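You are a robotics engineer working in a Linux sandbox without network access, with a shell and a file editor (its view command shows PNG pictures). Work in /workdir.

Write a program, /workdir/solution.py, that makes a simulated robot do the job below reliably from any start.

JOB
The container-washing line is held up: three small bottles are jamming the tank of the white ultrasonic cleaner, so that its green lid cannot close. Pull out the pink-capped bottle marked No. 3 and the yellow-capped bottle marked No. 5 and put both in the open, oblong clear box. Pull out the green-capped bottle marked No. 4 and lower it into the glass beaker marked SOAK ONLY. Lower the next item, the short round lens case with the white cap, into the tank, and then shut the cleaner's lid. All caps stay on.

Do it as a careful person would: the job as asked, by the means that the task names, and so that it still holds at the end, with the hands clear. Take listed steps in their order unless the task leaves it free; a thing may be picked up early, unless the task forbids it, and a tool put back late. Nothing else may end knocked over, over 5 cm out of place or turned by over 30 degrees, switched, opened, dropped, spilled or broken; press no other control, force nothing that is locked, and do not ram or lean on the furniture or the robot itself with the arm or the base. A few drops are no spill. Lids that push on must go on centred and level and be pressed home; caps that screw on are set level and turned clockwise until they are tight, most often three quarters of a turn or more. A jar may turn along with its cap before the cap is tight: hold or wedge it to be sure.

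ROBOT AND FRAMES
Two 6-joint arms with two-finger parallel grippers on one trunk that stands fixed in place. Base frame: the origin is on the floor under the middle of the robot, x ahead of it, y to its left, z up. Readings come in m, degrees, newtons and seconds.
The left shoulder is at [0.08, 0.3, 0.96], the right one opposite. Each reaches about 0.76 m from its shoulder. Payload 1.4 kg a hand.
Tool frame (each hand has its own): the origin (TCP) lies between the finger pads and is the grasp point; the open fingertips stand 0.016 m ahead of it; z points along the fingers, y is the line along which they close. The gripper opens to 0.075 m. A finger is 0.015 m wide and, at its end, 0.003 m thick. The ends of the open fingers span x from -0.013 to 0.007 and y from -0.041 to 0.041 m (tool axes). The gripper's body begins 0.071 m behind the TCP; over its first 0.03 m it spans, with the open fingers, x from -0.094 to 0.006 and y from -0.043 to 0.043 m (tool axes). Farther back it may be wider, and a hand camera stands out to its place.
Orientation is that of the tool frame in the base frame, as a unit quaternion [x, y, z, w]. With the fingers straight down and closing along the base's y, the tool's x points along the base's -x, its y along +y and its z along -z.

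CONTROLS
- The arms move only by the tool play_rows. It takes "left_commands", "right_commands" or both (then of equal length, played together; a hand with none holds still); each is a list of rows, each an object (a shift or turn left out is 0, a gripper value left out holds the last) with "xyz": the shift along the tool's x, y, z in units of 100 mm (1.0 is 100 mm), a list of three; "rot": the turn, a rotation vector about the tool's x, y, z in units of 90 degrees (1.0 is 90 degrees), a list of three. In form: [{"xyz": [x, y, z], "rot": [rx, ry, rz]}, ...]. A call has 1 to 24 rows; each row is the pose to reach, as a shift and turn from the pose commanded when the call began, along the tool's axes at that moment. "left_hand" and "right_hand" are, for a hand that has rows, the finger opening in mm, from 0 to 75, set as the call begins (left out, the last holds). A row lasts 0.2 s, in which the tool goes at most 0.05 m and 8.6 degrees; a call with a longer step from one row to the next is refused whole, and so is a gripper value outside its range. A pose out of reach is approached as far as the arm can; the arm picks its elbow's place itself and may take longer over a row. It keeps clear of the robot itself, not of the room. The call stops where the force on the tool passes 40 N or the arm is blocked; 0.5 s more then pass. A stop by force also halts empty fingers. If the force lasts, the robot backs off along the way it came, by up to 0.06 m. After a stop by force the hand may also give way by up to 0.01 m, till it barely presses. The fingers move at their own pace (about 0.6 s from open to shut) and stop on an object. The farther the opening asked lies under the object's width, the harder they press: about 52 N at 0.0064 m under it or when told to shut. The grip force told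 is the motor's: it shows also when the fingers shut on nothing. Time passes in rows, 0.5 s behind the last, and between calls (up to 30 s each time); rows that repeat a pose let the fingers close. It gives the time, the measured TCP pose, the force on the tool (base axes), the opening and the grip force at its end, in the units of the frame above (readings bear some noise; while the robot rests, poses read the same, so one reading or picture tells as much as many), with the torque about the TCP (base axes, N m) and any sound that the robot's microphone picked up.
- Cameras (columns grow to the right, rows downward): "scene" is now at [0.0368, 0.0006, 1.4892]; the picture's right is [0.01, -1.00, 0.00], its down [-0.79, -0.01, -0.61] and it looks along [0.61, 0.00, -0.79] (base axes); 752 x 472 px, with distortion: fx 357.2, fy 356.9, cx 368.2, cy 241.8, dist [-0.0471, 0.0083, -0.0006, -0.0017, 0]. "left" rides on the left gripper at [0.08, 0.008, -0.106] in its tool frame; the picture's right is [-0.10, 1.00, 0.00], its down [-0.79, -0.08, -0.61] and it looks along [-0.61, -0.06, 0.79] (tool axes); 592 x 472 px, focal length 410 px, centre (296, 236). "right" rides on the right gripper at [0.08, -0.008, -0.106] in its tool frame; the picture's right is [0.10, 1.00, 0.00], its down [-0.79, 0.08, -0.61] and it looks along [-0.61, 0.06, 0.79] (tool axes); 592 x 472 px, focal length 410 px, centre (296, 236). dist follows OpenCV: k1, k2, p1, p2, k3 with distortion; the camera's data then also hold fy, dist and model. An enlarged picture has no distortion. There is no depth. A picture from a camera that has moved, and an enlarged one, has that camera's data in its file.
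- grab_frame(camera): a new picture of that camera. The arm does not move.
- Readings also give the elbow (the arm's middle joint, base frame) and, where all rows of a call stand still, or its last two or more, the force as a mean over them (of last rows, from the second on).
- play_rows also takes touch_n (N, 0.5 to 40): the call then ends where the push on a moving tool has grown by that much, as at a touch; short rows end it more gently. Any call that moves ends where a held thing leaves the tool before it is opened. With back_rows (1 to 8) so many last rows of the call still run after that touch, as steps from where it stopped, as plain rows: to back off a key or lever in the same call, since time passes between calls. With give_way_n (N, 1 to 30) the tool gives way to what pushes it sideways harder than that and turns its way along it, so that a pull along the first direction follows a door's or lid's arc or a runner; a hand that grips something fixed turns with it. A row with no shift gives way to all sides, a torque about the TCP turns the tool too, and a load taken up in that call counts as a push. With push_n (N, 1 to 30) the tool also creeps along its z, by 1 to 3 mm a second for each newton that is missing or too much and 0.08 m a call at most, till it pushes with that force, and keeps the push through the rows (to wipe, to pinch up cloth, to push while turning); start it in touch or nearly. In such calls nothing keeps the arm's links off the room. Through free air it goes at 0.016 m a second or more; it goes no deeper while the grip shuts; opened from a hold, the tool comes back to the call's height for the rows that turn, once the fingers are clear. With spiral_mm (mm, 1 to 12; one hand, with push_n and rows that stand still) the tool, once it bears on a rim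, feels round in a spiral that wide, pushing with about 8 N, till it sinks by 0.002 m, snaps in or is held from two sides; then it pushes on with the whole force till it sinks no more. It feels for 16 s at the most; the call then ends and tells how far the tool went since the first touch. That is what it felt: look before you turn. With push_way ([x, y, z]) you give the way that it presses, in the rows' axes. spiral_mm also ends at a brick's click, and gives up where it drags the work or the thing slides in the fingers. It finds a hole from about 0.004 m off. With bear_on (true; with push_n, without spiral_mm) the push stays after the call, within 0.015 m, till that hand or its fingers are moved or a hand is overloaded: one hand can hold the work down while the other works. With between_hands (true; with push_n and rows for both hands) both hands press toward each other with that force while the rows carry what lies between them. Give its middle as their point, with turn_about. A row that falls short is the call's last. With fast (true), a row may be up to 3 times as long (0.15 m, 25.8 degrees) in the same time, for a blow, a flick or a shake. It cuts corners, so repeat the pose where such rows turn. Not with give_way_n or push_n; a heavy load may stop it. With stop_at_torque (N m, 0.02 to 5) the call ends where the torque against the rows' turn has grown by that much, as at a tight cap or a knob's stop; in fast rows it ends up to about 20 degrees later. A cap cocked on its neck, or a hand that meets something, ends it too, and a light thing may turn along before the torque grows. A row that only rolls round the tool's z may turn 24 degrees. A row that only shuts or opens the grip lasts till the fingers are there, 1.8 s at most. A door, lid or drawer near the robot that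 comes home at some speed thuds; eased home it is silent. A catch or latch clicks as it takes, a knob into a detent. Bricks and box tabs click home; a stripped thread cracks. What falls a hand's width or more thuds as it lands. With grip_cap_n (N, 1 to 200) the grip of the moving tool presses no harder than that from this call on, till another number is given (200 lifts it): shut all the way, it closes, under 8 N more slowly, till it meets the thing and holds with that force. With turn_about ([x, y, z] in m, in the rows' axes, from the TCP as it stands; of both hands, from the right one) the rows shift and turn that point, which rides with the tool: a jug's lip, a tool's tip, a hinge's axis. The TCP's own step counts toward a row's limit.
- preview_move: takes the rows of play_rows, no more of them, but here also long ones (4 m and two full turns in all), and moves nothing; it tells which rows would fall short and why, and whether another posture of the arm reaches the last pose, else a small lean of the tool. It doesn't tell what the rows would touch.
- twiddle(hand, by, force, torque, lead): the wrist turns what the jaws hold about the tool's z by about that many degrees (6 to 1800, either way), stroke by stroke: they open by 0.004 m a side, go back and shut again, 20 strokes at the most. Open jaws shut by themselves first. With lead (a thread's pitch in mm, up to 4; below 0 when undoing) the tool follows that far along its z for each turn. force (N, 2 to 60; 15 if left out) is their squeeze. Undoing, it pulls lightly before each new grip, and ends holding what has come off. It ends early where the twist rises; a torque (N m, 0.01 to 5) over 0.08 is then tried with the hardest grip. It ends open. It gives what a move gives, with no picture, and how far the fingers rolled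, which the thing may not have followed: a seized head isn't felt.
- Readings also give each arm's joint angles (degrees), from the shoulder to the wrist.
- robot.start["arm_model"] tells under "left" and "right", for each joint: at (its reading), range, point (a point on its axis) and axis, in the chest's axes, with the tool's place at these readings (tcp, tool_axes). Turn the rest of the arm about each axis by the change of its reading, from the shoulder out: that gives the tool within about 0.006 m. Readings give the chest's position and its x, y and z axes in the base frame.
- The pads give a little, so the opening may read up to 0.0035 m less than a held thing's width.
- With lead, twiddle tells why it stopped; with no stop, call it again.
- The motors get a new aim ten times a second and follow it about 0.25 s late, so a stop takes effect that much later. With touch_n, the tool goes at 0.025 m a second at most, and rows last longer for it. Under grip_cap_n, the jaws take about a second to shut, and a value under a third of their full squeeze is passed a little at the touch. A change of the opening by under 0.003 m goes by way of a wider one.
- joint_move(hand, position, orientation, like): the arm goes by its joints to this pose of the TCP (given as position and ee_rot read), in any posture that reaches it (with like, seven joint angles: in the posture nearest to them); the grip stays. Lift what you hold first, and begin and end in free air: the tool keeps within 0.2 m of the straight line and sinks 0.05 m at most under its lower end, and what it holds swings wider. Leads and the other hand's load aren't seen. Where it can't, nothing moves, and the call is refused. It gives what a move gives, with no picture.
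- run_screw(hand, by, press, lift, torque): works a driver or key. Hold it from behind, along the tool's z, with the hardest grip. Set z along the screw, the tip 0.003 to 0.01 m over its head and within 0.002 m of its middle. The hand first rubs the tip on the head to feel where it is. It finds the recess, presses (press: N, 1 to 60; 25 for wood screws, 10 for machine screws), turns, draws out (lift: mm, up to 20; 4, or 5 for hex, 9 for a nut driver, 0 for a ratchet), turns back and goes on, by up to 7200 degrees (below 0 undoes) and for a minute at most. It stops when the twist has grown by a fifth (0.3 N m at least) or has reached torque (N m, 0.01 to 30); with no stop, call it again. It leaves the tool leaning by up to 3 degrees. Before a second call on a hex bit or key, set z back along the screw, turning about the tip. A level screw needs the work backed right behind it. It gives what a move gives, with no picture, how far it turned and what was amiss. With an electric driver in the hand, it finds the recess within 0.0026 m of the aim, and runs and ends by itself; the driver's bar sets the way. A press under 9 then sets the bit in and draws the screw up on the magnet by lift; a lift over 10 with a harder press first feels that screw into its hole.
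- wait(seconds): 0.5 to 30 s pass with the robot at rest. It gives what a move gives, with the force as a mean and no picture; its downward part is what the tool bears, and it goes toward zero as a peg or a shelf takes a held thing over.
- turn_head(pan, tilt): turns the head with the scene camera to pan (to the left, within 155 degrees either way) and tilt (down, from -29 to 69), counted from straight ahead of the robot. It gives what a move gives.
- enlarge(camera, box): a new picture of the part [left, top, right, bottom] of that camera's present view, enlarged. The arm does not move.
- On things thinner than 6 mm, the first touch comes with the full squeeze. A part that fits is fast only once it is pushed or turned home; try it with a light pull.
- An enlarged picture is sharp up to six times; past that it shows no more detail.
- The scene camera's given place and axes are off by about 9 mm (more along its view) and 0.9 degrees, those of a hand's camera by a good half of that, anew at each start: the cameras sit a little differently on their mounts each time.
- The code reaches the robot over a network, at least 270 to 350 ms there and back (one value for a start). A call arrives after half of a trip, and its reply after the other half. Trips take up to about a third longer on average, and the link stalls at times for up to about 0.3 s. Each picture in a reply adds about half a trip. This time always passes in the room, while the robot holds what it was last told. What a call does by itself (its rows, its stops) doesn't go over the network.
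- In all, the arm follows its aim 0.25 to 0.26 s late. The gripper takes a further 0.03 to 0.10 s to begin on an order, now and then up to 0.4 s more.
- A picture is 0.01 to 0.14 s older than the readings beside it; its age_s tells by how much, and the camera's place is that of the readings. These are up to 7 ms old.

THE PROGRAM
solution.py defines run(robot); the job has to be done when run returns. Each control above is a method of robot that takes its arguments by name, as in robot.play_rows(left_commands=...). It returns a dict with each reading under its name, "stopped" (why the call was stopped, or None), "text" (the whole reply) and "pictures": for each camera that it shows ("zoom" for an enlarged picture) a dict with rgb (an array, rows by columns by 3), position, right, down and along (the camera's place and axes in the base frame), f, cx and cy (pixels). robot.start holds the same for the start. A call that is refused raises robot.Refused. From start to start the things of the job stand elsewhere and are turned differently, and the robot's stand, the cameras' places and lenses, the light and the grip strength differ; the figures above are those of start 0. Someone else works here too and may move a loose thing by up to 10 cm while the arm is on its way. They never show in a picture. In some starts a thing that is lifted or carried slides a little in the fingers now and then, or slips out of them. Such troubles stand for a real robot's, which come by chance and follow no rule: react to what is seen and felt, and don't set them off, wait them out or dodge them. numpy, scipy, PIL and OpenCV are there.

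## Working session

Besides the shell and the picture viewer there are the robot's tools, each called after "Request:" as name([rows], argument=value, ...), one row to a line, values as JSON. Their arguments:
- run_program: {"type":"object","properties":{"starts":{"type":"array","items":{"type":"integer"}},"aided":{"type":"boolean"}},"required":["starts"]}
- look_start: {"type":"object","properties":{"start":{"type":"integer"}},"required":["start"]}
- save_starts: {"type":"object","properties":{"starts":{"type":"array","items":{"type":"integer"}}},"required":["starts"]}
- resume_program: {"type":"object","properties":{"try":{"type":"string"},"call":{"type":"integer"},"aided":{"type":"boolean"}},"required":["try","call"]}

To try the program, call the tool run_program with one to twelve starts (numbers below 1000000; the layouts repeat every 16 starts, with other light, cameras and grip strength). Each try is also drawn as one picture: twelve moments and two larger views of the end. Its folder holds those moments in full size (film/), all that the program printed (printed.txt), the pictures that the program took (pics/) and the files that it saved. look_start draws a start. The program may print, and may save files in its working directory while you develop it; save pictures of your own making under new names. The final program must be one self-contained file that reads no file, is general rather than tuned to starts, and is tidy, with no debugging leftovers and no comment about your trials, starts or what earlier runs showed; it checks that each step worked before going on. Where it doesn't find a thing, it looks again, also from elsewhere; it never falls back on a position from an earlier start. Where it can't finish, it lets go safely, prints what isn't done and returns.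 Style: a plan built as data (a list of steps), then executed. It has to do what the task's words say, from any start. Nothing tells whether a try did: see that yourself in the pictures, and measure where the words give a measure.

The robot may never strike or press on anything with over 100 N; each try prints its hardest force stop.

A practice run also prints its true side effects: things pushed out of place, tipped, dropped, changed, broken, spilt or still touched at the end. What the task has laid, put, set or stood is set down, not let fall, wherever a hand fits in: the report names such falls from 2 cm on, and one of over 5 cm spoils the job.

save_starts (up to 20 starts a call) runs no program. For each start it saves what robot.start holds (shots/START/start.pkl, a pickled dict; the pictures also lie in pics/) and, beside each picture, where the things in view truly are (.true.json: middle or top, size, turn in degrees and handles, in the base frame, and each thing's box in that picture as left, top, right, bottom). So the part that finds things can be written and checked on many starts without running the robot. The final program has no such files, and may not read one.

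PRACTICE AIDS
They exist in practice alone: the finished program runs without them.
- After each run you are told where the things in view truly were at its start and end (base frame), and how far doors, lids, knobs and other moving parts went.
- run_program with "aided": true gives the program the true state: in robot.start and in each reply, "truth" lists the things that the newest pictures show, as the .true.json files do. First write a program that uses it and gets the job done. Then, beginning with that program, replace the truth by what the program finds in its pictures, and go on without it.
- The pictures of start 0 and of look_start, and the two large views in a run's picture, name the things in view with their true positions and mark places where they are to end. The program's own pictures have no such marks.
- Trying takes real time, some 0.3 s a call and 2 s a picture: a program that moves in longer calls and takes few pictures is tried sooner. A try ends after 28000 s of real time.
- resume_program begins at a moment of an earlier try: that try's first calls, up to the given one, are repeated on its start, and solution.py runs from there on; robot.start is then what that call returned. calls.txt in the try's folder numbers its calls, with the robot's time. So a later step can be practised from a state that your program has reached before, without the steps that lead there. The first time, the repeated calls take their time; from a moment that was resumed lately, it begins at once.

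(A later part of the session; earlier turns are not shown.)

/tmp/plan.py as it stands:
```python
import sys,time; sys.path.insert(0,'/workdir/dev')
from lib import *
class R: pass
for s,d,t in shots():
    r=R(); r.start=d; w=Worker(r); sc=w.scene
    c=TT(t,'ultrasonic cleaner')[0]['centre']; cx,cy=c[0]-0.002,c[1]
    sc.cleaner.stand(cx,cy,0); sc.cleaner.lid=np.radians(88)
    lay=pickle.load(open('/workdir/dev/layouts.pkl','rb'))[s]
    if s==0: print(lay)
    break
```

```bash
cd /workdir; cat src/p5*.py
```

```text
# ---------------------------------------------------------------- what is where

HEAD_POSES = [(0, 52), (12, 46), (-12, 57)]  # pan and tilt: the usual one, then others to look again from
ROOM = 0.02  # a gap under this counts as crowded
TOUCH = 2.5  # the cost of no gap at all


class Scene:
    """Finds the things with the head's camera and knows how much room they leave."""

    def __init__(self, link, arms):
        self.link, self.arms = link, arms
        self.cleaner = Cleaner()
        self.things = {"cleaner": self.cleaner, "box": clear_box(), "beaker": beaker(), "case": lens_case(),
                       "pink": bottle("pink"), "yellow": bottle("yellow"), "green": bottle("green"),
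                       "timer": Thing("timer", [], 0.034, 0.062)}
        self.shift, self.turn = np.zeros(3), np.eye(3)  # what is wrong with the camera's given pose
        self.head, self.wide = None, None

    def turn_head(self, head):
        if head != self.head:
            self.link.call("turn_head", pan=head[0], tilt=head[1])
            self.head = head
        picture = self.link.call("grab_frame", camera="scene")["pictures"]["scene"]
        self.wide = View(picture, *camera_of(picture))

    def view(self, point, width=0.6):
        """An enlarged picture of so wide a stretch round a point."""
        wide = self.wide
        half = wide.size / wide.size[0] * wide.focal * width / 2 / ((point - wide.position) @ wide.axes[:, 2])
        middle = np.clip(wide.project(point), half, wide.size - half)
        box = [int(round(edge)) for edge in (*(middle - half), *(middle + half))]
        picture = self.link.call("enlarge", camera="scene", box=box)["pictures"]["zoom"]
        position, axes = camera_of(picture)
        return View(picture, position + self.shift, self.turn @ axes, self.screens())

    def screens(self):
        """The parts of the robot that may hide things."""
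        parts = []
        for arm in self.arms:
            position, axes = arm.pose()
            hand = [np.vstack(fingers(np.vstack([FINGER_TIP, FINGER_ROOT]), arm.width)), PALM, STALK]
            parts += [carried(points, position, axes) for points in hand]
            joints = arm.chain.forward(arm.angles())[2] + arm.offset
            parts += [(joints[index:index + 2, None] + block(*[[-0.035, 0.035]] * 3)).reshape(-1, 3) for index in (2, 3)]
        return parts

    def seen(self, *but):
        """The things that have been found and are not in a hand."""
        held = [arm.load for arm in self.arms]
        return [thing for thing in self.things.values()
                if thing.position is not None and thing not in held and thing not in but]

    def vessel_at(self, point):
        return next((thing for thing in self.seen() if isinstance(thing, Vessel) and thing.holds(point)), None)

    def ground(self, point):
        """The height of what lies under a point."""
        under = np.append(point[:2], TABLE + 0.01)
        vessel = self.vessel_at(under)
        return TABLE + (vessel.floor if vessel else self.cleaner.height if self.cleaner.gap(under) < 0 else 0.0)

    def gaps(self, points, *but):
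        """How near a set of points, or each of many, comes to each thing and to the table."""
        return np.array([thing.gap(points).min(axis=-1) for thing in self.seen(*but)] + [points[..., 2].min(axis=-1) - TABLE])

    def crowding(self, points, *but):
        """Zero where points keep their distance from the things, and TOUCH for each that they touch."""
        along_wall = ((points[..., 0] - self.cleaner.position[0] > 0.04) & (points[..., 2] > TABLE + 0.2)).any(axis=-1)
        return TOUCH * np.sum(np.maximum(1 - self.gaps(points, *but) / ROOM, 0) ** 3, axis=0) + 0.1 * along_wall

    def tiles(self, thing):
        """The middles of the stretches to search: where a thing was last, then all along the table."""
        along = [self.cleaner.position + [-0.05, side, 0] for side in (0, 0.33, -0.3)]
        return along if thing.position is None else [thing.position, *along]

    def find(self, thing):
        """Looks for a thing and takes down where it is; True if it was found."""
        if thing is self.cleaner:
            return self.find_cleaner()
        if isinstance(thing, Vessel):
            return self.is_still_there(thing) or self.find_vessel(thing)
        return self.find_item(thing)

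    def calibrate(self):
        """Finds the cleaner, and from its known size how high and how level the camera really is."""
        patches = self.wide.blobs("teal", 200)
        if not patches:
            return False
        lid = self.wide.on_level(max(patches, key=lambda patch: patch[1])[0], TABLE + 0.19)
        middle = lid - [0.066, 0, 0.08]
        view = self.view(middle)
        places = view.places(Cleaner.OPENING + TABLE * UP, np.radians(np.arange(-36, 37, 6)), middle[:2], (0.06, 0.06))
        fit = best(view.register(self.cleaner.with_lid, [0] * 6 + [*place, np.pi / 2], [0.1, 0.1, 0.3, 0.3],
                                 view.position, [0.01] * 6, (20, 12, 8, 5, 3, 2)) for place in places)
        if fit.quality < 0.5:
            return False
        self.shift, self.turn = self.shift + fit.values[:3], rotation(fit.values[3:6]) @ self.turn
        self.cleaner.stand(*fit.values[6:9])
        self.cleaner.lid = fit.values[9]
        return True

    def find_cleaner(self):
        cleaner = self.cleaner
        view = self.view(cleaner.position + 0.13 * UP)

        def fitted(places):
            return best(view.fit(cleaner.with_lid, [*place, lid], [0.01, 0.01, 0.05, 0.2], (20, 12, 6, 3, 2))
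                        for place in places for lid in np.radians([0, 15, 35, 55, 75, 88, 103]))

        fit = fitted([(*cleaner.position[:2], cleaner.yaw)])
        if fit.quality < 0.6:
            yaws = cleaner.yaw + np.radians(np.arange(-36, 37, 6))
            fit = best([fit, fitted(view.places(Cleaner.OPENING + TABLE * UP, yaws, cleaner.position[:2], (0.12, 0.12)))])
        if fit.quality < 0.45:
            return False
        cleaner.stand(*fit.values[:3])
        cleaner.lid = fit.values[3]
        return True

    def is_still_there(self, vessel):
        if vessel.position is None:
            return False
        view = self.view(vessel.position + 0.05 * UP, 0.5)
        fit = view.fit(vessel.standing, [*vessel.position[:2], vessel.yaw], [0.003, 0.003, 0.03], (4, 3, 2))
        if fit.quality < 0.5:
            return False
        vessel.stand(*fit.values)
        return True

    def find_vessel(self, vessel):
        rim = vessel.parts[0][0] + TABLE * UP
        yaws = np.radians(np.arange(0, 180, 4)) if any(vessel.core) else [0.0]
        fits = []
        for middle in self.tiles(vessel):
            view = self.view(middle + 0.05 * UP)
            fits += [view.fit(vessel.standing, place, [0.01, 0.01, 0.1], (5, 3, 2))
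                     for place in view.places(rim, yaws, middle[:2], (0.19, 0.2))
                     if self.cleaner.around(np.array([*place[:2], TABLE]))[0] > self.cleaner.radius + 0.02]
            if best(fits).quality > 0.6:
                break
        if best(fits).quality < 0.45:
            return False
        vessel.stand(*best(fits).values)
        return True

    def find_item(self, item, looks=None):
        """Looks for an item, standing or fallen, in the head's tiles or in the given pairs of view and middle."""
        fits = []
        for view, middle in looks or ((self.view(middle + 0.04 * UP), middle) for middle in self.tiles(item)):
            if item.upright:
                standing = best(self.item_fits(item, view, middle, [0.0], cap_alone=True))
                if standing.quality > 0.6 and (item.position is None or length(standing.values[0] - item.position) < 0.025):
                    fits = [standing]
                    break
            fits += self.item_fits(item, view, middle, [0.0, *item.tilts])
            if best(fits).quality > 0.65:
                break
        if best(fits).quality < 0.45:
            return False
        item.position, item.axes = best(fits).values
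        return True

    def item_fits(self, item, view, middle, tilts, cap_alone=False):
        """Fits of an item that rests at one of these tilts on the table, in the tank or on the cleaner."""
        for level, tilt in itertools.product(TABLE + np.array([0, self.cleaner.floor, self.cleaner.height]), tilts):
            in_tank = level == TABLE + self.cleaner.floor
            walls = self.cleaner.near_walls(view.position) if in_tank else []
            count = 1 if cap_alone and (item.colour or in_tank) else len(item.parts)
            free = 1.0 if np.sin(tilt) > 0.1 else 1e-4
            guesses = (guess for guess in self.cap_places(item, view, middle, level, tilt)
                       if self.can_rest(item, *item.resting(guess, level), slack=0.015))
            for guess in itertools.islice(guesses, None if item.colour else 8):
                fit = view.fit(lambda values: walls + item.look(*item.resting(values, level))[:count],
                               guess, [0.01, 0.01, 0.3 * free, 0.15 * free], (8, 5, 3, 2))
                position, axes = item.resting(fit.values, level)
                if self.can_rest(item, position, axes, slack=0.006):
                    ground = self.ground(position + item.height / 2 * axes[:, 2])
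                    yield Fit(item.resting(fit.values, max(level, ground)), fit.quality)

    @staticmethod
    def cap_places(item, view, middle, level, tilt):
        """Guesses for the values of an item that rests on a level at a tilt."""
        yaws = np.radians(np.arange(0, 360, 24)) if np.sin(tilt) > 0.1 else [0.0]
        position, axes = item.resting([0, 0, 0, tilt], level)
        height = (position + item.cap_middle * axes[:, 2])[2]
        if item.colour:
            places = [(view.on_level(pixel, height), area) for pixel, area in view.blobs(item.colour, 100)]
            return [(*place[:2], yaw, tilt) for place, area in places for yaw in yaws
                    if area * (length(place - view.position) / view.focal) ** 2 < 0.0012]
        face = item.points if tilt else oval(item.radius, item.radius, item.height)
        rings = [view.shadow(carried(face, *item.resting([*middle[:2], yaw, tilt], level)), height) - middle * [1, 1, 0]
                 for yaw in yaws]
        return ((x, y, yaws[which], tilt) for x, y, which in view.matches(rings, middle[:2], (0.19, 0.2)))

    def can_rest(self, item, position, axes, slack):
        """Whether an item in this pose has something under it, leans on something if it must, and is in nothing."""
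        points = carried(item.points, position, axes)
        lowest = points[points[:, 2].argmin()]
        core = position + np.outer(np.linspace(0.2, 0.8, 4) * item.height, axes[:, 2])
        nearest = self.gaps(points[points[:, 2] > lowest[2] + 0.02], item)[:-1].min()
        return (abs(self.ground(core[core[:, 2].argmin()]) - lowest[2]) < 0.01
                and self.gaps(core, item)[:-1].min() > 0.012 - slack
                and (nearest < 2 * slack or not 0.2 < axes[2, 2] < 0.97))

    def free_table(self):
        """The places before and beside the cleaner where the head's camera sees nothing but the table."""
        places = []
        patch = block(*[np.linspace(-0.05, 0.05, 26)] * 2, [0]).reshape(26, 26, 3)
        for middle in self.tiles(Thing("", [], 0, 0)):
            view = self.view(middle)
            for place in middle + block([-0.085, -0.05], [-0.1, -0.05, 0, 0.05, 0.1], [0]):
                pixels = view.project(place + patch)
                shades = np.log(view.sample(view.grey, pixels))
                if length(np.dstack(np.gradient(shades))).max() < 0.035 and not view.sample(view.hidden, pixels).any():
                    places.append(place)
        return Table(np.array(places)) if places else None

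    def note_timer(self):
        """The red kitchen timer is tall enough to be in the way of the hand's camera."""
        timer = self.things["timer"]
        for pixel, _ in self.wide.blobs("red", 150):
            x, y, _ = self.wide.position + self.shift + self.turn @ (self.wide.on_level(pixel, TABLE + 0.055) - self.wide.position)
            if abs(x - self.cleaner.position[0]) < 0.25 and abs(y - self.cleaner.position[1]) < 0.55:
                timer.stand(x, y, 0.0)
```

```bash
cd /workdir; cat src/p6*.py
```

```text
# ---------------------------------------------------------------- choosing how to hold and where to set down

SLANTS = np.radians(np.arange(34, 147, 4))  # between the fingers and an item's axis
LEANS = np.radians([0, -4, 4, -8, 8, -12, 12])  # of an item as it is set down
OPEN_BY, LET_GO_BY = 0.02, 0.006  # how much wider than the item the fingers go, to take it and to let it go

Setting = namedtuple("Setting", "cost vessel position axes")
Grasp = namedtuple("Grasp", "cost arm grip position axes")


def cheapest(options):
    return min((option for option in options if option), key=lambda option: option.cost, default=None)


def settings(scene, arm, item, grip, hold, vessel):
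    """For each posture and lean, the best way to set down in a vessel an item that is held like this."""
    hand = hand_points(grip.width + LET_GO_BY)
    body, middle = carried(item.points, *hold), hold[0] + item.height / 2 * hold[1][:, 2]
    sides = carried(lathe((item.radius, 0.3 * item.height), (item.radius, 0.6 * item.height))[::4], *hold)
    for (axis, cost), lean in itertools.product(vessel.postures(item), LEANS):
        turns = turns_about(axis) @ turn_onto(hold[1][:, 2], axis) @ rotation([0, lean, 0])
        bottoms = np.column_stack([(turns @ middle)[:, :2], (body @ turns[:, 2].T).min(axis=0)])
        spots = np.repeat(vessel.spots(), len(turns), axis=0)
        axes = np.tile(turns, (len(vessel.spots()), 1, 1))
        positions = spots - np.tile(bottoms, (len(vessel.spots()), 1))
        costs = (cost + 20 * lean ** 2 + arm.strain(positions + 0.03 * UP, axes)
                 - 1.5 * dot(spots - vessel.position, arm.chain.outward(spots)))
        possible = np.isfinite(costs)
        if possible.any():
            positions, axes = positions[possible], axes[possible]
            costs = costs[possible] + sum(scene.crowding(carried(points, positions, axes), item) for points in (hand, sides))
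            yield Setting(costs.min(), vessel, positions[costs.argmin()], axes[costs.argmin()])


def destination(scene, arm, item, grip, hold, vessel, table):
    """The best setting in the vessel, or else one on the table from which to take the item anew."""
    options = list(settings(scene, arm, item, grip, hold, vessel))
    if table:
        options += [setting._replace(cost=setting.cost + 1.2 + length(setting.position - vessel.position))
                    for setting in settings(scene, arm, item, grip, hold, table)]
    return cheapest(options)


def grasps(scene, arm, item):
    """For each grip and slant, the best way for a hand to take an item."""
    for grip, slant, flip in itertools.product(item.grips, SLANTS, (1, -1)):
        axes = turns_about(item.axes[:, 2]) @ item.axes @ aim(0, flip * slant)
        positions = item.point(grip.height) - grip.ahead * axes[:, :, 2]
        costs = grip.cost + arm.strain(positions, axes) + (0.5 * (slant - 0.85) ** 2 if item.upright else 0.0)
        possible = np.isfinite(costs) & (axes[:, 2, 2] < -0.3)
        if possible.any():
            positions, axes, hand = positions[possible], axes[possible], hand_points(grip.width + OPEN_BY)
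            costs = costs[possible] + scene.crowding(carried(np.vstack([hand, hand - 0.04 * UP]), positions, axes), item)
            costs += 3 * axes[:, 2, 1] ** 2
            yield Grasp(costs.min(), arm, grip, positions[costs.argmin()], axes[costs.argmin()])


def best_grasp(scene, item, vessel, table):
    """The grasp that is best together with the setting that it allows."""
    chosen = None
    for grasp in sorted((grasp for arm in scene.arms for grasp in grasps(scene, arm, item)), key=lambda grasp: grasp.cost):
        if chosen and grasp.cost > chosen.cost:
            break
        hold = (item.position - grasp.position) @ grasp.axes, grasp.axes.T @ item.axes
        setting = destination(scene, grasp.arm, item, grasp.grip, hold, vessel, table)
        if setting:
            chosen = cheapest([chosen, grasp._replace(cost=grasp.cost + setting.cost)])
    return chosen


# ---------------------------------------------------------------- the work

CLEARANCE = 0.02  # between a carried item and the rim that it passes


class Worker:
    """Carries out the steps of the plan."""

    def __init__(self, robot):
        self.link = Link(robot)
        self.arms = [Arm(self.link, side) for side in ("left", "right")]
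        self.scene = Scene(self.link, self.arms)
        self.things, self.cleaner = self.scene.things, self.scene.cleaner

    # ---- getting about

    def travel(self, arm, position, axes):
        """Goes up, across and down to a pose, no higher than it takes to clear the things."""
        start, start_axes = arm.pose()
        margin, points = (0.014 if arm.sighted else 0.035), arm.points()
        lowest = max(start[2], position[2])
        for height in np.arange(lowest, max(lowest, TABLE + 0.3) + 0.005, 0.01):
            way = [(np.append(start[:2], height), start_axes), (np.append(position[:2], height), axes)]
            if length(rotation_vector(start_axes.T @ axes)) > 2.0:
                halfway = (way[0][0] + way[1][0]) / 2
                way.insert(1, (halfway, aim(arm.bearing(halfway), 0.6)))
            poses = [between(*leg, share) for leg in itertools.pairwise(way) for share in np.linspace(0, 1, 15)]
            swept = np.vstack([carried(points, pose[0], arm.within_reach(*pose)) for pose in poses])
            if self.scene.gaps(swept).min() > margin:
                break
        arm.go(position, axes, FAST, via=way)

    def park(self, *arms):
        """Takes hands back beside the table, out of the head camera's way."""
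        for arm in arms:
            side = 1 if arm.side == "left" else -1
            position, axes = np.array([0.27, 0.42 * side, TABLE + 0.2]), aim(0.44 * side, 0.44)
            if arm.load:
                position = np.append(self.cleaner.position[:2] + [-0.12, 0.38 * side], TABLE + 0.24)
                axes = aim(0, 0.9)
            if length(arm.pose()[0] - position) > 0.04:
                self.travel(arm, position, axes)

    # ---- looking

    def find(self, thing):
        """Finds a thing, if need be with the hands out of the way, the head turned, or a hand's camera."""
        if self.scene.find(thing):
            return
        self.park(*self.arms)
        for head in HEAD_POSES:
            self.scene.turn_head(head)
            if self.scene.find(thing):
                return
        self.scene.turn_head(HEAD_POSES[0])
        if not (isinstance(thing, Item) and self.scene.find_item(thing, self.peeks(thing))):
            self.park(*self.arms)
            raise Trouble(f"the {thing.name} is not to be seen")

    def peeks(self, item):
        """Views of a free hand's camera, down into the tank and at the place where an item was last."""
        places = [self.cleaner.position + self.cleaner.floor * UP] + ([] if item.position is None else [item.position])
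        for place, arm in itertools.product(places, self.arms):
            side = 1 if arm.side == "left" else -1
            axes = aim(arm.bearing(place), 0.5) @ rotation([0, 0, side * np.pi / 2])
            position = place - axes @ (arm.mount[0] + 0.32 * arm.mount[1][:, 2])
            if arm.load is None and np.isfinite(arm.strain(position, axes)):
                self.park(*(other for other in self.arms if other is not arm))
                self.meet_cleaner(arm)
                self.travel(arm, position, axes)
                self.sight_cleaner(arm)
                yield arm.view(), place

    def look_round(self):
        """Takes down anew where the things are, as far as they show from where the head is."""
        self.scene.turn_head(self.scene.head)
        self.scene.note_timer()
        for thing in self.scene.seen(self.things["timer"]):
            self.scene.find(thing)

    @staticmethod
    def guesses(view, reach, landmark=None):
        """Shifts of a camera to start fits from: to where a coloured cap shows, or else steps all round."""
        patches = view.blobs(landmark.colour, 300) if landmark and landmark.colour else []
        if not patches:
            return block(*[[-reach, 0, reach]] * 3)
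        cap = landmark.point(landmark.cap_middle)
        pixel = min(patches, key=lambda patch: length(patch[0] - view.project(cap)))[0]
        return [np.zeros(3)] + [cap - view.position - unit(view.ray(pixel)) * (length(cap - view.position) + farther)
                                for farther in (-reach, 0.0, reach)]

    def sight_cleaner(self, arm, landmark=None):
        """Corrects the arm's idea of its whole pose by where the cleaner shows; True if it does."""
        cleaner, view = self.cleaner, arm.view()
        parts = [(points, None) for points, _ in arm.load.look(*arm.load_pose())] if arm.load else []
        parts += [thing.look(thing.position, thing.axes)[0] for thing in self.scene.seen()
                  if isinstance(thing, Item) and thing.colour and thing.upright and cleaner.holds(thing.middle)]
        parts += cleaner.look(cleaner.position, cleaner.axes)

        def fitted(shifts, sway):
            return best(view.register(lambda _: parts, [*shift, 0, 0, 0], [], arm.pose()[0], sway, (30, 20, 12, 6, 3, 2))
                        for shift in shifts)

        fit = fitted([np.zeros(3)], [0.006] * 3 + [0.02] * 3) if arm.sighted else Fit(None, 0.0)
        if fit.quality < 0.65:
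            sway = [0.01] * 3 + [0.03] * 3 if arm.sighted else [0.02] * 3 + [0.06] * 3
            fit = best([fit, fitted(self.guesses(view, 0.015, landmark), sway)])
        if fit.quality < 0.5:
            return False
        arm.correct(fit.values)
        arm.sighted = True
        return True

    def meet_cleaner(self, arm):
        """Brings a hand that has lost its bearings before the cleaner, where its camera tells where it is."""
        axes = aim(arm.bearing(self.cleaner.position), 0.9)
        for back in (0.12, 0.16):
            if not arm.sighted:
                self.travel(arm, self.cleaner.position + 0.17 * UP - back * axes[:, 2], axes)
                self.sight_cleaner(arm)
        if not arm.sighted:
            raise Trouble(f"the {arm.side} hand's camera does not make out the cleaner")

    def sight(self, arm, parts, reach, least, landmark=None):
        """Corrects the arm's idea of its position by where a thing shows; True if it does, about where it should."""
        view = arm.view()
        fit = best(view.register(lambda _: parts, [*shift, 0, 0, 0], [], arm.pose()[0], [reach] * 3 + [0.002] * 3, (10, 6, 3, 2))
                   for shift in self.guesses(view, reach, landmark))
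        if fit.quality < least or length(fit.values[:3]) > 2 * reach + 0.004:
            return False
        arm.correct(fit.values)
        return True

    def sight_item(self, arm, item, reach):
        parts = item.look(item.position, item.axes)
        if not self.sight(arm, parts[:1] if item.colour else parts, reach, 0.4, item):
            raise Trouble(f"the {item.name} is not where it was seen")

    @staticmethod
    def check_hold(arm):
        """Measures how the item sits in the fingers, in case it has slid or swung."""
        item, view, (position, axes), (foot, item_axes) = arm.load, arm.view(), arm.pose(), arm.hold
        pinched, down = foot + arm.grip.height * item_axes[:, 2], -item_axes[:, 2]
        ways = np.column_stack([down, [0, 1, 0], np.cross(down, [0, 1, 0])])

        def hold(values):
            turn = rotation(values[3:])
            return pinched + ways @ values[:3] + turn @ (foot - pinched), turn @ item_axes

        def fitted(slide, swing, spread):
            return view.fit(lambda values: [(carried(points, position, axes), kind) for points, kind in item.look(*hold(values))],
                            [slide, 0, 0, 0, swing, 0], spread, (16, 10, 6, 3, 2))

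        fit = best(fitted(slide, 0, [0.005, 0.002, 0.0005, 0.01, 0.003, 0.01]) for slide in (0, 0.006, 0.012))
        swung = best(fitted(0, swing, [0.008, 0.002, 0.006, 0.03, 0.2, 0.03]) for swing in (-0.6, -0.3, 0, 0.3, 0.6))
        if abs(swung.values[4]) > 0.2 and swung.quality > max(fit.quality + 0.2, 0.55):
            fit = swung
        if fit.quality > 0.3:
            arm.hold = hold(fit.values)

    # ---- handling

    def pick(self, item, grasp):
        """Takes an item and lifts it clear."""
        _, arm, grip, position, axes = grasp
        self.park(*(other for other in self.arms if other is not arm))
        source = self.scene.vessel_at(item.middle)
        if source is self.cleaner and item.upright and item.colour:
            self.travel(arm, position - 0.1 * axes[:, 2], axes)
            if not self.sight_cleaner(arm, item):
                raise Trouble(f"the {arm.side} hand's camera does not make out the cleaner")
            arm.set_fingers(grip.width + OPEN_BY)
        else:
            self.meet_cleaner(arm)
            arm.set_fingers(grip.width + OPEN_BY)
            self.travel(arm, position - 0.08 * axes[:, 2], axes)
            self.sight_item(arm, item, 0.007 if item.upright else 0.012)
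        arm.go(position - 0.04 * axes[:, 2], axes, 2 * SLOW, within=0.004)
        self.sight_item(arm, item, 0.005)
        arm.go(position, axes, within=0.002)
        arm.set_fingers(0.0)
        if abs(arm.width - grip.width) > 0.003:
            raise Trouble(f"the fingers closed to {1000 * arm.width:.0f} mm, which is not the {item.name}")
        arm.take_up(item, grip)
        rise = (source.height - source.floor if source else 0.02) + CLEARANCE
        arm.go(arm.pose()[0] + rise * UP, arm.pose()[1], 1.5 * SLOW)
        arm.sighted = item.upright

    def put(self, arm, vessel, table=None):
        """Sets the held item down in a vessel, or on the table if that is the better way there."""
        def choose():
            setting = destination(self.scene, arm, arm.load, arm.grip, arm.hold, vessel, table)
            if setting is None:
                raise Trouble(f"the {vessel.name} is out of reach")
            return setting

        self.meet_cleaner(arm)
        _, vessel, position, axes = choose()
        table, depth = None, vessel.height - vessel.floor
        self.travel(arm, position + (depth + CLEARANCE) * UP, axes)
        self.check_unmoved(vessel)
        self.check_hold(arm)
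        if vessel is self.cleaner:
            self.sight_cleaner(arm)
        _, _, position, axes = choose()
        if length((arm.pose()[0] - position)[:2]) > 0.02:
            self.travel(arm, position + (depth + CLEARANCE) * UP, axes)
        arm.go(position + (depth + 0.012) * UP, axes, within=0.003)
        if vessel is self.things["beaker"]:
            arm.go(position + (depth - 0.032) * UP, axes, within=0.003)
            self.sight(arm, vessel.look(vessel.position, vessel.axes), 0.004, 0.28)
        arm.go(position + 0.012 * UP, axes, within=0.003)
        arm.go(position - 0.001 * UP, axes, SLOW / 2)
        self.let_go(arm)

    def check_unmoved(self, vessel):
        if not isinstance(vessel, Table):
            position, yaw = vessel.position, vessel.yaw
            if (not self.scene.find(vessel) or length(vessel.position - position) > 0.008
                    or any(vessel.core) and abs(np.sin(vessel.yaw - yaw)) > 0.15):
                raise Trouble(f"the {vessel.name} is not where it was seen")

    def let_go(self, arm):
        item = arm.load
        item.position, item.axes = arm.load_pose()
        arm.load = None
        arm.set_fingers(arm.grip.width + LET_GO_BY, force=12)
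        arm.go(arm.pose()[0] + 0.04 * UP, arm.pose()[1], 1.5 * SLOW)
        self.park(arm)

    def swing_lid(self, goal):
        """Pinches the lid's tab from its sides and leads it round the hinge to an angle."""
        cleaner = self.cleaner

        def pose(angle):
            axes = aim(cleaner.yaw, np.radians(50) + 0.43 * angle)
            return cleaner.pinch_point(angle) - axes @ [0.001, 0.0, 0.01], axes

        position, axes = pose(cleaner.lid)
        arm = min(self.arms, key=lambda arm: arm.stretch(position, axes) + (arm.load is not None))
        self.park(*(other for other in self.arms if other is not arm))
        self.meet_cleaner(arm)
        arm.set_fingers(0.066)
        self.travel(arm, position - 0.14 * axes[:, 2], axes)
        for back in (0.06, 0.025, 0.0):
            if not self.sight_cleaner(arm):
                raise Trouble("the lid does not show in front of the fingers")
            arm.go(position - back * axes[:, 2], axes, SLOW if back < 0.05 else 2 * SLOW, within=0.0025)
        arm.set_fingers(0.0, force=15)
        if abs(arm.width - cleaner.TAB_WIDTH) > 0.005:
            raise Trouble(f"the fingers closed to {1000 * arm.width:.0f} mm, which is not the lid's tab")
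        *arc, end = (pose(angle) for angle in np.linspace(cleaner.lid, max(goal, np.radians(4)), 20)[1:])
        arm.go(*end, via=arc)
        if goal == 0:
            arm.go(end[0] - 0.021 * UP, end[1], SLOW / 3)
        cleaner.lid = goal
        arm.set_fingers(0.066)
        arm.go(arm.pose()[0] - 0.035 * heading(cleaner.yaw) + 0.01 * UP, arm.pose()[1])
        self.park(arm)
        self.find(cleaner)

    def recover(self):
        """Gets the hands clear after a trouble; an item that has left the fingers is taken to lie below them."""
        for arm in self.arms:
            position, axes = arm.pose()
            if position[0] < 0.3:
                continue
            if arm.load:
                arm.set_fingers(0.0)
            if arm.load and not arm.is_holding():
                arm.load.position, arm.load.axes = arm.load.resting([*position[:2], 0, np.pi / 2], self.scene.ground(position))
                arm.load = None
            if arm.load:
                arm.go(np.append(position[:2], max(position[2], TABLE + 0.2)), axes, 1.5 * SLOW)
            else:
                arm.set_fingers(min(arm.width + 0.008, 0.075), force=12)
                arm.go(position - 0.04 * axes[:, 2] + 0.03 * UP, axes, 1.5 * SLOW)
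            arm.sighted = False
            self.park(arm)
            arm.settle_aim()

    def empty_hands(self):
        """Puts down on the table whatever is still in a hand."""
        for arm in self.arms:
            if arm.load:
                table = self.scene.free_table()
                self.put(arm, table or self.cleaner)

    # ---- the steps

    def survey(self):
        for arm in self.arms:
            if arm.mount is None:
                found = arm.calibrate(self.link.robot.start["pictures"][arm.side])
                arm.go(arm.pose()[0] + 0.1 * UP, arm.pose()[1], FAST)
                if not found and not arm.calibrate(arm.picture()):
                    arm.mount = None
                    raise Trouble(f"the {arm.side} fingertips do not show")
            self.park(arm)
        for head in HEAD_POSES:
            self.scene.turn_head(head)
            if self.scene.calibrate():
                break
        else:
            raise Trouble("the cleaner is not to be seen")
        for name in ("box", "beaker", "pink", "yellow", "green", "case"):
            self.find(self.things[name])

    def is_in(self, item, vessel):
        self.find(vessel)
        if any(arm.load is item for arm in self.arms):
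            return False
        self.find(item)
        return vessel.holds(item.middle)

    def bring(self, item, into):
        """Puts an item into a vessel; one that has fallen may have to be put down and taken anew on the way."""
        item, vessel = self.things[item], self.things[into]
        self.look_round()
        if self.cleaner.lid < np.radians(75):
            self.swing_lid(np.radians(90))
        for _ in range(4):
            if self.is_in(item, vessel):
                return
            table = None if item.upright else self.scene.free_table()
            arm = next((arm for arm in self.arms if arm.load is item), None)
            if arm is None:
                grasp = best_grasp(self.scene, item, vessel, table)
                if grasp is None:
                    table = self.scene.free_table()
                    grasp = best_grasp(self.scene, item, vessel, table)
                if grasp is None:
                    raise Trouble(f"no hand can take the {item.name}")
                self.pick(item, grasp)
                arm = grasp.arm
            self.put(arm, vessel, table)
        raise Trouble(f"the {item.name} is not in the {vessel.name}")

    def review(self, places):
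        """Checks that the items are still where they belong, and puts back any that is not."""
        for item, into in places.items():
            if not self.is_in(self.things[item], self.things[into]):
                self.bring(item, into)

    def shut_lid(self):
        self.find(self.cleaner)
        if self.cleaner.lid > np.radians(3):
            self.swing_lid(0.0)
        if self.cleaner.lid > np.radians(3):
            raise Trouble(f"the lid stands open by {np.degrees(self.cleaner.lid):.0f} degrees")


# ---------------------------------------------------------------- the plan

TRIES = 6
Step = namedtuple("Step", "words action arguments")

PLAN = [
    Step("find the things on the sideboard", Worker.survey, {}),
    Step("put the pink-capped bottle No. 3 in the clear box", Worker.bring, {"item": "pink", "into": "box"}),
    Step("put the yellow-capped bottle No. 5 in the clear box", Worker.bring, {"item": "yellow", "into": "box"}),
    Step("lower the green-capped bottle No. 4 into the beaker", Worker.bring, {"item": "green", "into": "beaker"}),
    Step("lower the lens case into the tank", Worker.bring, {"item": "case", "into": "cleaner"}),
    Step("check that everything is in its place", Worker.review,
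         {"places": {"pink": "box", "yellow": "box", "green": "beaker", "case": "cleaner"}}),
    Step("shut the cleaner's lid", Worker.shut_lid, {}),
]


def attempt(words, action, *worker, **arguments):
    """Does something once; True if it went without trouble."""
    try:
        action(*worker, **arguments)
    except Trouble as trouble:
        print(f"Trouble ({words}): {trouble}")
        return False
    return True


def carry_out(worker, step):
    """Tries a step till its own check passes; False if it never does."""
    for _ in range(TRIES):
        if attempt(step.words, step.action, worker, **step.arguments):
            return True
        attempt("get the hands clear", worker.recover)
    return False


def run(robot):
    worker = Worker(robot)
    for index, step in enumerate(PLAN):
        if not carry_out(worker, step):
            carry_out(worker, Step("put down what is held", Worker.empty_hands, {}))
            print("Not done: " + "; ".join(step.words for step in PLAN[index:]))
            return
    print("The job is done.")
```

```bash
cd /workdir; cat dev/debug.py dev/faults.py dev/lib.py dev/plan.py dev/summ.py dev/ed.py
```

```text
# ================= practice-only instrumentation
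import pickle, time, traceback, os, builtins
_LOG=[]; _VIEWS=[]; _TR=[]; _ST={'t':0,'truth':[],'last':{}}
def _say(*a):
    _TR.append('%6.1f '%_ST['t']+' '.join(str(np.round(x,4)) if isinstance(x,(np.ndarray,float)) else str(x) for x in a))
def print(*a):
    _say('PRINT',*a); builtins.print(*a)
np.set_printoptions(suppress=True,linewidth=200)
_call=Link.call
def _call2(self,control,**kw):
    r=_call(self,control,**kw); _ST['t']=r.get('time',_ST['t']); _ST['link']=self; _ST['n']=_ST.get('n',0)+1
    for l in r['text'].split('\n'):
        if 'heard' in l: _say('SOUND',l)
    if r.get('stopped'): _say('STOP call',_ST['n'],r['text'][:300].replace('\n',' | '))
    if r.get('pictures'):
        _ST['truth']=r.get('truth') or []
        for t in _ST['truth']:
            if t['name'] in('travel box','soaking beaker','lens case','ultrasonic cleaner','kitchen timer'):
                o=_ST['last'].get(t['name'])
                if o and np.linalg.norm(np.subtract(t['centre'],o['centre']))>0.0025 and (t['name']!='lens case' or t['centre'][2]<0.825): _say('TRUE MOVE',t['name'],o['centre'],'->',t['centre'],o.get('yaw'),t.get('yaw'),t.get('tilt'))
                _ST['last'][t['name']]=t
    return r
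Link.call=_call2
def _model():
    import copy
    w=_ST.get('worker')
    if w is None: return None
    return dict(things={k:(t.position,t.axes,getattr(t,'lid',None)) for k,t in w.things.items()},
        arms={a.side:dict(offset=a.offset,twist=a.twist,mount=a.mount,hold=a.hold,load=a.load and a.load.name,sighted=a.sighted,aimed=a.aimed) for a in w.arms})
_winit=Worker.__init__
def _winit2(self,robot): _winit(self,robot); _ST['worker']=self
Worker.__init__=_winit2
_init=View.__init__
def _init2(self,picture,position,axes,screens=()):
    _init(self,picture,position,axes,screens); self.n=len(_LOG); self.best=None
    for v in _VIEWS: _flush(v)
    _VIEWS[:]=[self]
    import inspect
    self.tag='<'.join(f.function for f in inspect.stack()[2:4])
    rd={k:v for k,v in _ST['link'].readings.items() if k not in('pictures','text','truth')} if 'link' in _ST else {}
    _LOG.append(dict(tag=self.tag,pic={k:(cv2.imencode('.png',v)[1] if k=='rgb' else v) for k,v in picture.items()},position=position,axes=axes,screens=list(screens),truth=_ST['truth'],state=rd,call=_ST.get('n',0),model=_model()))
View.__init__=_init2
_fit=View.fit
def _fit2(self,shape,guess,spread,reaches=(8,5,3,2)):
    f=_fit(self,shape,guess,spread,reaches)
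    key=len(f.values)
    if self.best is None: self.best={}
    if key not in self.best or f.quality>self.best[key][0]: self.best[key]=(f.quality,shape(f.values),f.values)
    return f
View.fit=_fit2
def _flush(v):
    im=np.clip(v.rgb-4,0,255).astype(np.uint8); txt=''
    for q,parts,vals in (v.best or {}).values():
        o=v.outline(parts); txt+=' %.2f'%q
        if len(o.kinds):
            px=o.mix@v.project(np.vstack([p for p,_ in parts])); sh,cl=v.edges(px,o,3)
            for p,s,c in zip(px,sh,cl): cv2.circle(im,tuple(int(x) for x in np.round(p)),1,(0,255,0) if abs(s)<1.3 and c>0.4 else (255,0,0),-1)
    cv2.putText(im,f'{v.n} {v.tag}{txt}',(4,16),0,0.6,(255,255,0),2)
    os.makedirs('ov',exist_ok=True); cv2.imwrite('ov/%03d.jpg'%v.n,im[...,::-1])
def _true(thing,p):
    n={'clear box':'travel box','beaker':'soaking beaker','cleaner':'ultrasonic cleaner','lens case':'lens case'}.get(thing.name,'travel bottle')
    ts=[t for t in _ST['truth'] if t['name']==n]
    if not ts or p is None: return '-'
    h={'travel bottle':0.04,'lens case':0.018}.get(n,thing.height/2)
    mid=p[0]+p[1][:,2]*h; t=min(ts,key=lambda t:np.linalg.norm(t['centre']-mid))
    return 'err %s tilt %s/%.0f'%(np.round((mid-t['centre'])*1000).tolist(),t.get('tilt'),np.degrees(np.arccos(np.clip(p[1][2,2],-1,1))))
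def _q(): return 'v%d q'%_VIEWS[0].n+','.join('%.2f'%b[0] for b in (_VIEWS[0].best or {}).values()) if _VIEWS else ''
def _wrap(cls,name,after):
    f=getattr(cls,name)
    def g(self,*a,**k):
        t=time.process_time(); r=f(self,*a,**k); after(self,r,time.process_time()-t,*a,**k); return r
    setattr(cls,name,g)
_wrap(Scene,'find',lambda s,r,t,th:_say('find',th.name,r,_q(),th.position,_true(th,(th.position,th.axes) if r else None),'lid %.1f'%np.degrees(th.lid) if th is s.cleaner else '','%.1fs'%t))
_wrap(Scene,'calibrate',lambda s,r,t:_say('calibrate',r,_q(),s.cleaner.position,_true(s.cleaner,(s.cleaner.position,s.cleaner.axes) if r else None),'yaw %.1f'%np.degrees(s.cleaner.yaw)))
_wrap(Arm,'calibrate',lambda s,r,t,p:_say('mount',s.side,r,_q(),s.mount[0]))
_wrap(Arm,'correct',lambda s,r,t,c:_say('  correct',s.side,_q(),np.round(c[:3]*1000,1),np.round(np.degrees(c[3:6]),1),'off',np.round(s.offset*1000),np.round(np.degrees(rotation_vector(s.twist)),1)))
_wrap(Arm,'go',lambda s,r,t,p,R,*a,**k:_say('  go',s.side,np.round(p,3),'yaw %.0f pitch %.0f'%(np.degrees(np.arctan2(-R[0,1],R[1,1])),np.degrees(np.arccos(-R[2,2]))),'err',np.round((s.pose()[0]-p)*1000,1),'w',s.width,'call',_ST['n']))
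def _extra(s,r,t,p,R,pace=None,**k):
    if s.load is not None and k.get('within')==0.003: s.view(); _LOG[-1]['tag']='extra'
_chk=Worker.check_hold
def _chk2(arm):
    _chk(arm); _say('  hold',_q(),'grip',np.round(1000*(arm.hold[0]+arm.hold[1][:,2]*arm.grip.height),1),'axis',np.round(np.degrees([np.arctan2(-arm.hold[1][0,2],-arm.hold[1][2,2]),np.arcsin(arm.hold[1][1,2])]),1),_true(arm.load,arm.load_pose()))
Worker.check_hold=staticmethod(_chk2)
_let=Worker.let_go
def _let2(self,arm):
    if _ST['last']:
        arm.view(); _say('  release',_true(arm.load,arm.load_pose()),[(t['name'],t.get('foot_top_z')) for t in _ST['truth'] if t['name'] in('travel bottle','lens case') and np.linalg.norm(t['centre'][:2]-arm.load_pose()[0][:2])<0.035])
    _let(self,arm)
Worker.let_go=_let2
_MOT=[]
_fol=Arm.follow
def _fol2(self,way,pace):
    path=self.joint_path(way,pace); a0,sag=self.aimed,self.sag.copy(); p0=self.pose()[0]; t=_ST['t']
    try: _fol(self,way,pace)
    finally: _MOT.append(dict(side=self.side,path=np.array(path),aim0=a0,aim1=self.aimed,end=self.angles(),sag=sag,err0=p0-way[-1][0],err=self.pose()[0]-way[-1][0],load=bool(self.load),t=t,dt=_ST['t']-t,call=_ST.get('n'),pace=pace,force=self.link.readings[self.side+'_contact_force']))
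Arm.follow=_fol2
_setf=Arm.set_fingers
def _setf2(self,opening,force=200):
    if opening==0.066 and abs(self.width-0.0436)<0.005 and self.pose()[0][0]>0.45 and _ST['last']:
        self.view(); w=_ST['worker']; w.scene.view(w.cleaner.pinch_point(0),0.25)
        _say('PRINT lid before release',[t['now'] for t in _ST['truth'] if t['name']=='ultrasonic cleaner lid'], 'v',_VIEWS[0].n,'force',self.link.readings[self.side+'_contact_force'])
    _setf(self,opening,force)
Arm.set_fingers=_setf2
_bg=best_grasp
def best_grasp(scene,item,vessel,table):
    t=time.process_time(); r=_bg(scene,item,vessel,table)
    _say('  grasp',item.name,r and (r.arm.side,round(float(r.cost),2),r.grip.height,r.grip.ahead),'table',table and len(table.places),'%.1fs'%(time.process_time()-t)); return r
_dest=destination
def destination(*a):
    t=time.process_time(); r=_dest(*a)
    import inspect
    if inspect.stack()[1].function=='choose': _say('  setting',r and (r.vessel.name,round(float(r.cost),2),np.round(r.position,3),'lean %.0f'%np.degrees(np.arccos(min(1,(r.axes@a[4][1])[2,2]))),'gap %.0f'%(1000*a[0].gaps(carried(hand_points(a[3].width+LET_GO_BY),r.position,r.axes),a[2]).min())),'%.1fs'%(time.process_time()-t))
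    return r
_run=run
def run(robot):
    try: _run(robot)
    except Exception: _say(traceback.format_exc()); raise
    finally:
        for v in _VIEWS: _flush(v)
        open('trace.txt','w').write('\n'.join(_TR)+'\n'); pickle.dump(_LOG,open('views.pkl','wb')); pickle.dump(_MOT,open('motion.pkl','wb'))

# ================= practice-only faults of my own making, to exercise the recoveries
import zlib
_F={}
def _pick_fault(robot):
    rng=np.random.default_rng(zlib.crc32(robot.start['pictures']['scene']['rgb'][::40,::40].tobytes())+SALT); _F.clear()
    if not FAULTS: return
    _F['rng']=rng; _F['list']=[]
    for group in FAULTS:
        kind,item=group[rng.integers(len(group))]
        f=dict(kind=kind,item=item,done=False,rows=int(rng.integers(3,ROWS)),tilt=float(rng.choice(TILTS)),count=0); _F['list'].append(f); _say('PRINT fault planned',kind,item,f['rows'],f['tilt'])
def _due(kind,thing):
    w=_ST['worker']
    return next((f for f in _F.get('list',[]) if f['kind']==kind and not f['done'] and w.things[f['item']] is thing),None)
_play=Arm.play
def _play2(self,aims):
    f=self.load and _due('drop',self.load)
    if f:
        left=f['rows']-f['count']; f['count']+=len(aims)
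        if left<=len(aims):
            f['done']=True; _play(self,aims[:max(left,1)]); rng=_F['rng']
            if f['tilt'] and self.load_pose()[0][2]>self.link_ground()+0.012:
                p,R=self.pose(); a=rng.uniform(0,2*np.pi)
                try: self.follow([(p+0.012*UP,rotation(np.radians(f['tilt'])*heading(a))@R)],FAST)
                except Trouble as t: _say('tilt failed',t)
            _say('PRINT fault drop',self.load.name,'foot',self.load_pose()[0]-_ST['worker'].cleaner.position)
            self.set_fingers(self.width+0.02); self.set_fingers(0.0); self.aimed=self.angles()
            raise Trouble('the arm was stopped: (made up) the held thing left')
    _play(self,aims)
Arm.play=_play2
Arm.link_ground=lambda s:_ST['worker'].scene.ground(s.load_pose()[0])
def _shove(thing,keep):
    rng=_F['rng']; sc=_ST['worker'].scene
    for _ in range(200):
        p=thing.position+rng.uniform(0.03,0.1)*heading(rng.uniform(0,2*np.pi))
        ring=p+oval(thing.radius+max(thing.core),thing.radius+max(thing.core),0.02)
        if sc.gaps(ring,thing)[:-1].min()>0.005 and -0.19<p[0]-sc.cleaner.position[0]<0.06: break
    _say('PRINT fault belief',thing.name,np.round(p-thing.position,3)); thing.position=p
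_pickf=Worker.pick
def _pick2(self,item,grasp):
    f=_due('move',item)
    if f:
        f['done']=True; old=item.position; _shove(item,None); grasp=grasp._replace(position=grasp.position+item.position-old)
    f=_due('slide',item)
    if f:
        f['done']=True; _F['slide']=True; _say('PRINT fault slide',item.name)
    _pickf(self,item,grasp)
Worker.pick=_pick2
_take=Arm.take_up
def _take2(self,item,grip):
    _take(self,item,grip)
    if _F.pop('slide',False):
        self.load=None; p,R=self.pose(); self.set_fingers(grip.width+0.005); self.go(p+0.005*UP,R,within=0.002); self.set_fingers(0.0); self.load=item
Arm.take_up=_take2
_putf=Worker.put
def _put2(self,arm,vessel,table=None):
    f=_due('move',vessel)
    if f: f['done']=True; _shove(vessel,None)
    _putf(self,arm,vessel,table)
Worker.put=_put2
_winit3=Worker.__init__
def _winit4(self,robot): _winit3(self,robot); _pick_fault(robot)
Worker.__init__=_winit4
import sys; sys.path.insert(0,'/workdir/dev')
from data import *
import glob as _g
for _f in sorted(_g.glob('/workdir/src/p*.py')): exec(compile(open(_f).read(),_f,'exec'))
def V(pic): return View(pic,np.array(pic['position'],float),np.column_stack([pic['right'],pic['down'],pic['along']]))
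def draw(view,parts,im=None,k=1):
    if im is None: im=cv2.resize(np.clip(view.rgb-4,0,255).astype(np.uint8),None,fx=k,fy=k,interpolation=cv2.INTER_CUBIC)
    o=view.outline(parts)
    if len(o.kinds)==0: return im
    px=o.mix@view.project(np.vstack([p for p,_ in parts])); sh,cl=view.edges(px,o,3)
    for p,s,c in zip(px,sh,cl): cv2.circle(im,tuple(int(v) for v in np.round((p+0.5)*k-0.5)),1 if k>1 else 0,(0,255,0) if abs(s)<1.3 and c>0.5 else (255,0,0),-1)
    return im
def crop(view,im,p,h,k=1):
    u,v=np.round(view.project(np.array(p))*k).astype(int); im=cv2.copyMakeBorder(im,h,h,h,h,0); u=np.clip(u,0,im.shape[1]-2*h);v=np.clip(v,0,im.shape[0]-2*h)
    return im[v:v+2*h,u:u+2*h].copy()
def tool(e,h):
    s=e['state'] if 'state' in e else e
    return np.array(s[h+'_position']),Rot.from_quat(s[h+'_ee_rot']).as_matrix()
np.set_printoptions(suppress=True,linewidth=200,precision=4)
def views(pat):
    for d in sorted(_g.glob('/workdir/runs/'+pat)):
        try: L=pickle.load(open(d+'/views.pkl','rb'))
        except Exception: continue
        yield d.split('/')[-1],L
def VV(e):
    pic=dict(e['pic']); pic['rgb']=cv2.imdecode(pic['rgb'],cv2.IMREAD_UNCHANGED)
    return View(pic,e['position'],e['axes'],e['screens'])
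def pose_of(e,side):
    a=e['model']['arms'][side]; p,R=tool(e,side); return p+a['offset'],R@a['twist']
def holder(e):
    for s,a in (e['model'] or {'arms':{}})['arms'].items():
        if a['load']: return s,a
    return None,None
class FakeArm:
    def __init__(s,load=None): s.load=load
def scene_of(e):
    sc=Scene(None,[]); m=e['model']
    for k,(p,R,lid) in m['things'].items():
        sc.things[k].position,sc.things[k].axes=p,R
        if lid is not None: sc.things[k].lid=lid
    names={t.name:t for t in sc.things.values()}
    sc.arms=[FakeArm(names.get(a['load'])) for a in m['arms'].values()]
    return sc
def centre_of(v,z=0.84): return v.on_level(v.centre*0+v.size/2,z)
import sys,time; sys.path.insert(0,'/workdir/dev')
from lib import *
class R_: pass
LAY=pickle.load(open('/workdir/dev/layouts.pkl','rb'))
START=pickle.load(open('/workdir/shots/0/start.pkl','rb'))
def world(s):
    r=R_(); r.start=START; w=Worker(r); sc=w.scene; (cx,cy),box,bk=LAY[s]
    sc.cleaner.stand(cx,cy,0); sc.cleaner.lid=np.radians(88); T=sc.things
    T['box'].stand(box[0],box[1],np.radians(box[2])); T['beaker'].stand(*bk,0); T['timer'].stand(cx-0.13,cy-0.37,0)
    T['case'].stand(cx-0.16,cy-0.08,0)
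    for n,o in (('pink',0.048),('yellow',0),('green',-0.048)): T[n].stand(cx,cy+o,0,0.862)
    return w
def ang(R): return 'y%.0f p%.0f'%(np.degrees(np.arctan2(-R[0,1],R[1,1])),np.degrees(np.arccos(-R[2,2])))
def plan(w,n,v,table=None):
    sc=w.scene; it=sc.things[n]; g=best_grasp(sc,it,sc.things[v],table)
    if g is None: return n+' NONE'
    hold=(it.position-g.position)@g.axes,g.axes.T@it.axes
    st=destination(sc,g.arm,it,g.grip,hold,sc.things[v],table)
    g1=sc.gaps(carried(hand_points(g.grip.width+OPEN_BY),g.position,g.axes),it).min()
    g2=sc.gaps(carried(hand_points(g.grip.width+LET_GO_BY),st.position,st.axes),it).min()
    it.position,it.axes=st.position+st.axes@hold[0],st.axes@hold[1]
    g3=sc.gaps(carried(lathe((it.radius,.3*it.height),(it.radius,.6*it.height)),it.position,it.axes),it).min()
    lean=np.degrees(np.arccos(min(1,it.axes[2,2])))
    if abs(it.axes[2,2])>0.9: it.position=np.append(it.position[:2],sc.ground(it.middle)) if it.axes[2,2]>0 else it.position; it.axes=np.eye(3) if it.axes[2,2]>0 else it.axes
    return '%s %s%.0f %s c%.1f g%.0f/%.0f/%.0f l%.0f%s'%(n[0],g.arm.side[0],g.grip.height*1000,ang(g.axes),g.cost,g1*1000,g2*1000,g3*1000,lean,'' if st.vessel is sc.things[v] else ' TABLE')
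if __name__=='__main__':
    for s in range(16):
        w=world(s); t=time.time()
        print('%2d'%s,' | '.join(plan(w,n,v) for n,v in (('pink','box'),('yellow','box'),('green','beaker'),('case','cleaner'))),'%.1fs'%(time.time()-t))
import re,sys,glob,numpy as np,collections
Q=collections.defaultdict(list)
def arr(s): return np.array([float(x) for x in s.strip('[]').split()])
for d in sorted(sum((glob.glob('runs/'+a) for a in sys.argv[1:]),[])):
    last={}; ev=[]; h=[]
    try: lines=open(d+'/trace.txt').read().split('\n')
    except Exception: continue
    for l in lines:
        t=l[:6].strip()
        m=re.search(r'find (.*?) (True|False) v(\d+) q([\d.,]*) (\[.*?\])?',l)
        if m:
            n=m.group(1)
            if m.group(2)=='False': ev.append(f'{t} NOTFOUND {n} v{m.group(3)}'); continue
            p=arr(m.group(5)); Q['find '+n.split('-')[-1]].append((max(map(float,(m.group(4) or '0').split(','))),d[-3:],m.group(3)))
            if n in last and 0.009<np.linalg.norm(p-last[n]) and abs(p[2]-last[n][2])<0.002: ev.append(f'{t} MOVED {n} {np.round(1000*(p-last[n]))[:2]}')
            last[n]=p
        m=re.search(r'hold v(\d+) q([\d.,]*) grip (\[.*?\]) axis (\[.*?\])',l)
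        if m:
            g=np.append(arr(m.group(3)),arr(m.group(4)))
            if h and float(t)-h[0]<40 and (np.abs(g[:3]-h[1][:3]).max()>3.5 or np.abs(g[3:]-h[1][3:]).max()>4): ev.append(f'{t} SLID v{m.group(1)} {np.round(g-h[1])}')
            h=[float(t),g]
        m=re.search(r'correct \w+ v(\d+) q([\d.,]*)',l)
        if m: Q['correct'].append((float(m.group(2).split(',')[-1]),d[-3:],m.group(1)))
        if 'release' in l or ('go' in l and 'w 0.03' in l and h and float(t)-h[0]>45): h=[]
        if re.search('PRINT|STOP|Traceback',l) and 'job is done' not in l: ev.append(l.strip()[:150])
        if 'SOUND' in l: ev.append(t+l.split('heard:')[-1])
    print(d[5:],'; '.join(ev))
for k,v in Q.items(): print(k,len(v),'med %.2f'%np.median([x[0] for x in v]),sorted(v)[:4])
def edit(p,*pairs):
    s=open(p).read()
    for a,b in pairs:
        if isinstance(a,tuple):
            i=s.index(a[0]); j=s.index(a[1],i) if a[1] else len(s); s=s[:i]+b+s[j:]
        else:
            assert s.count(a)==1,(p,a,s.count(a)); s=s.replace(a,b)
    open(p,'w').write(s)
```

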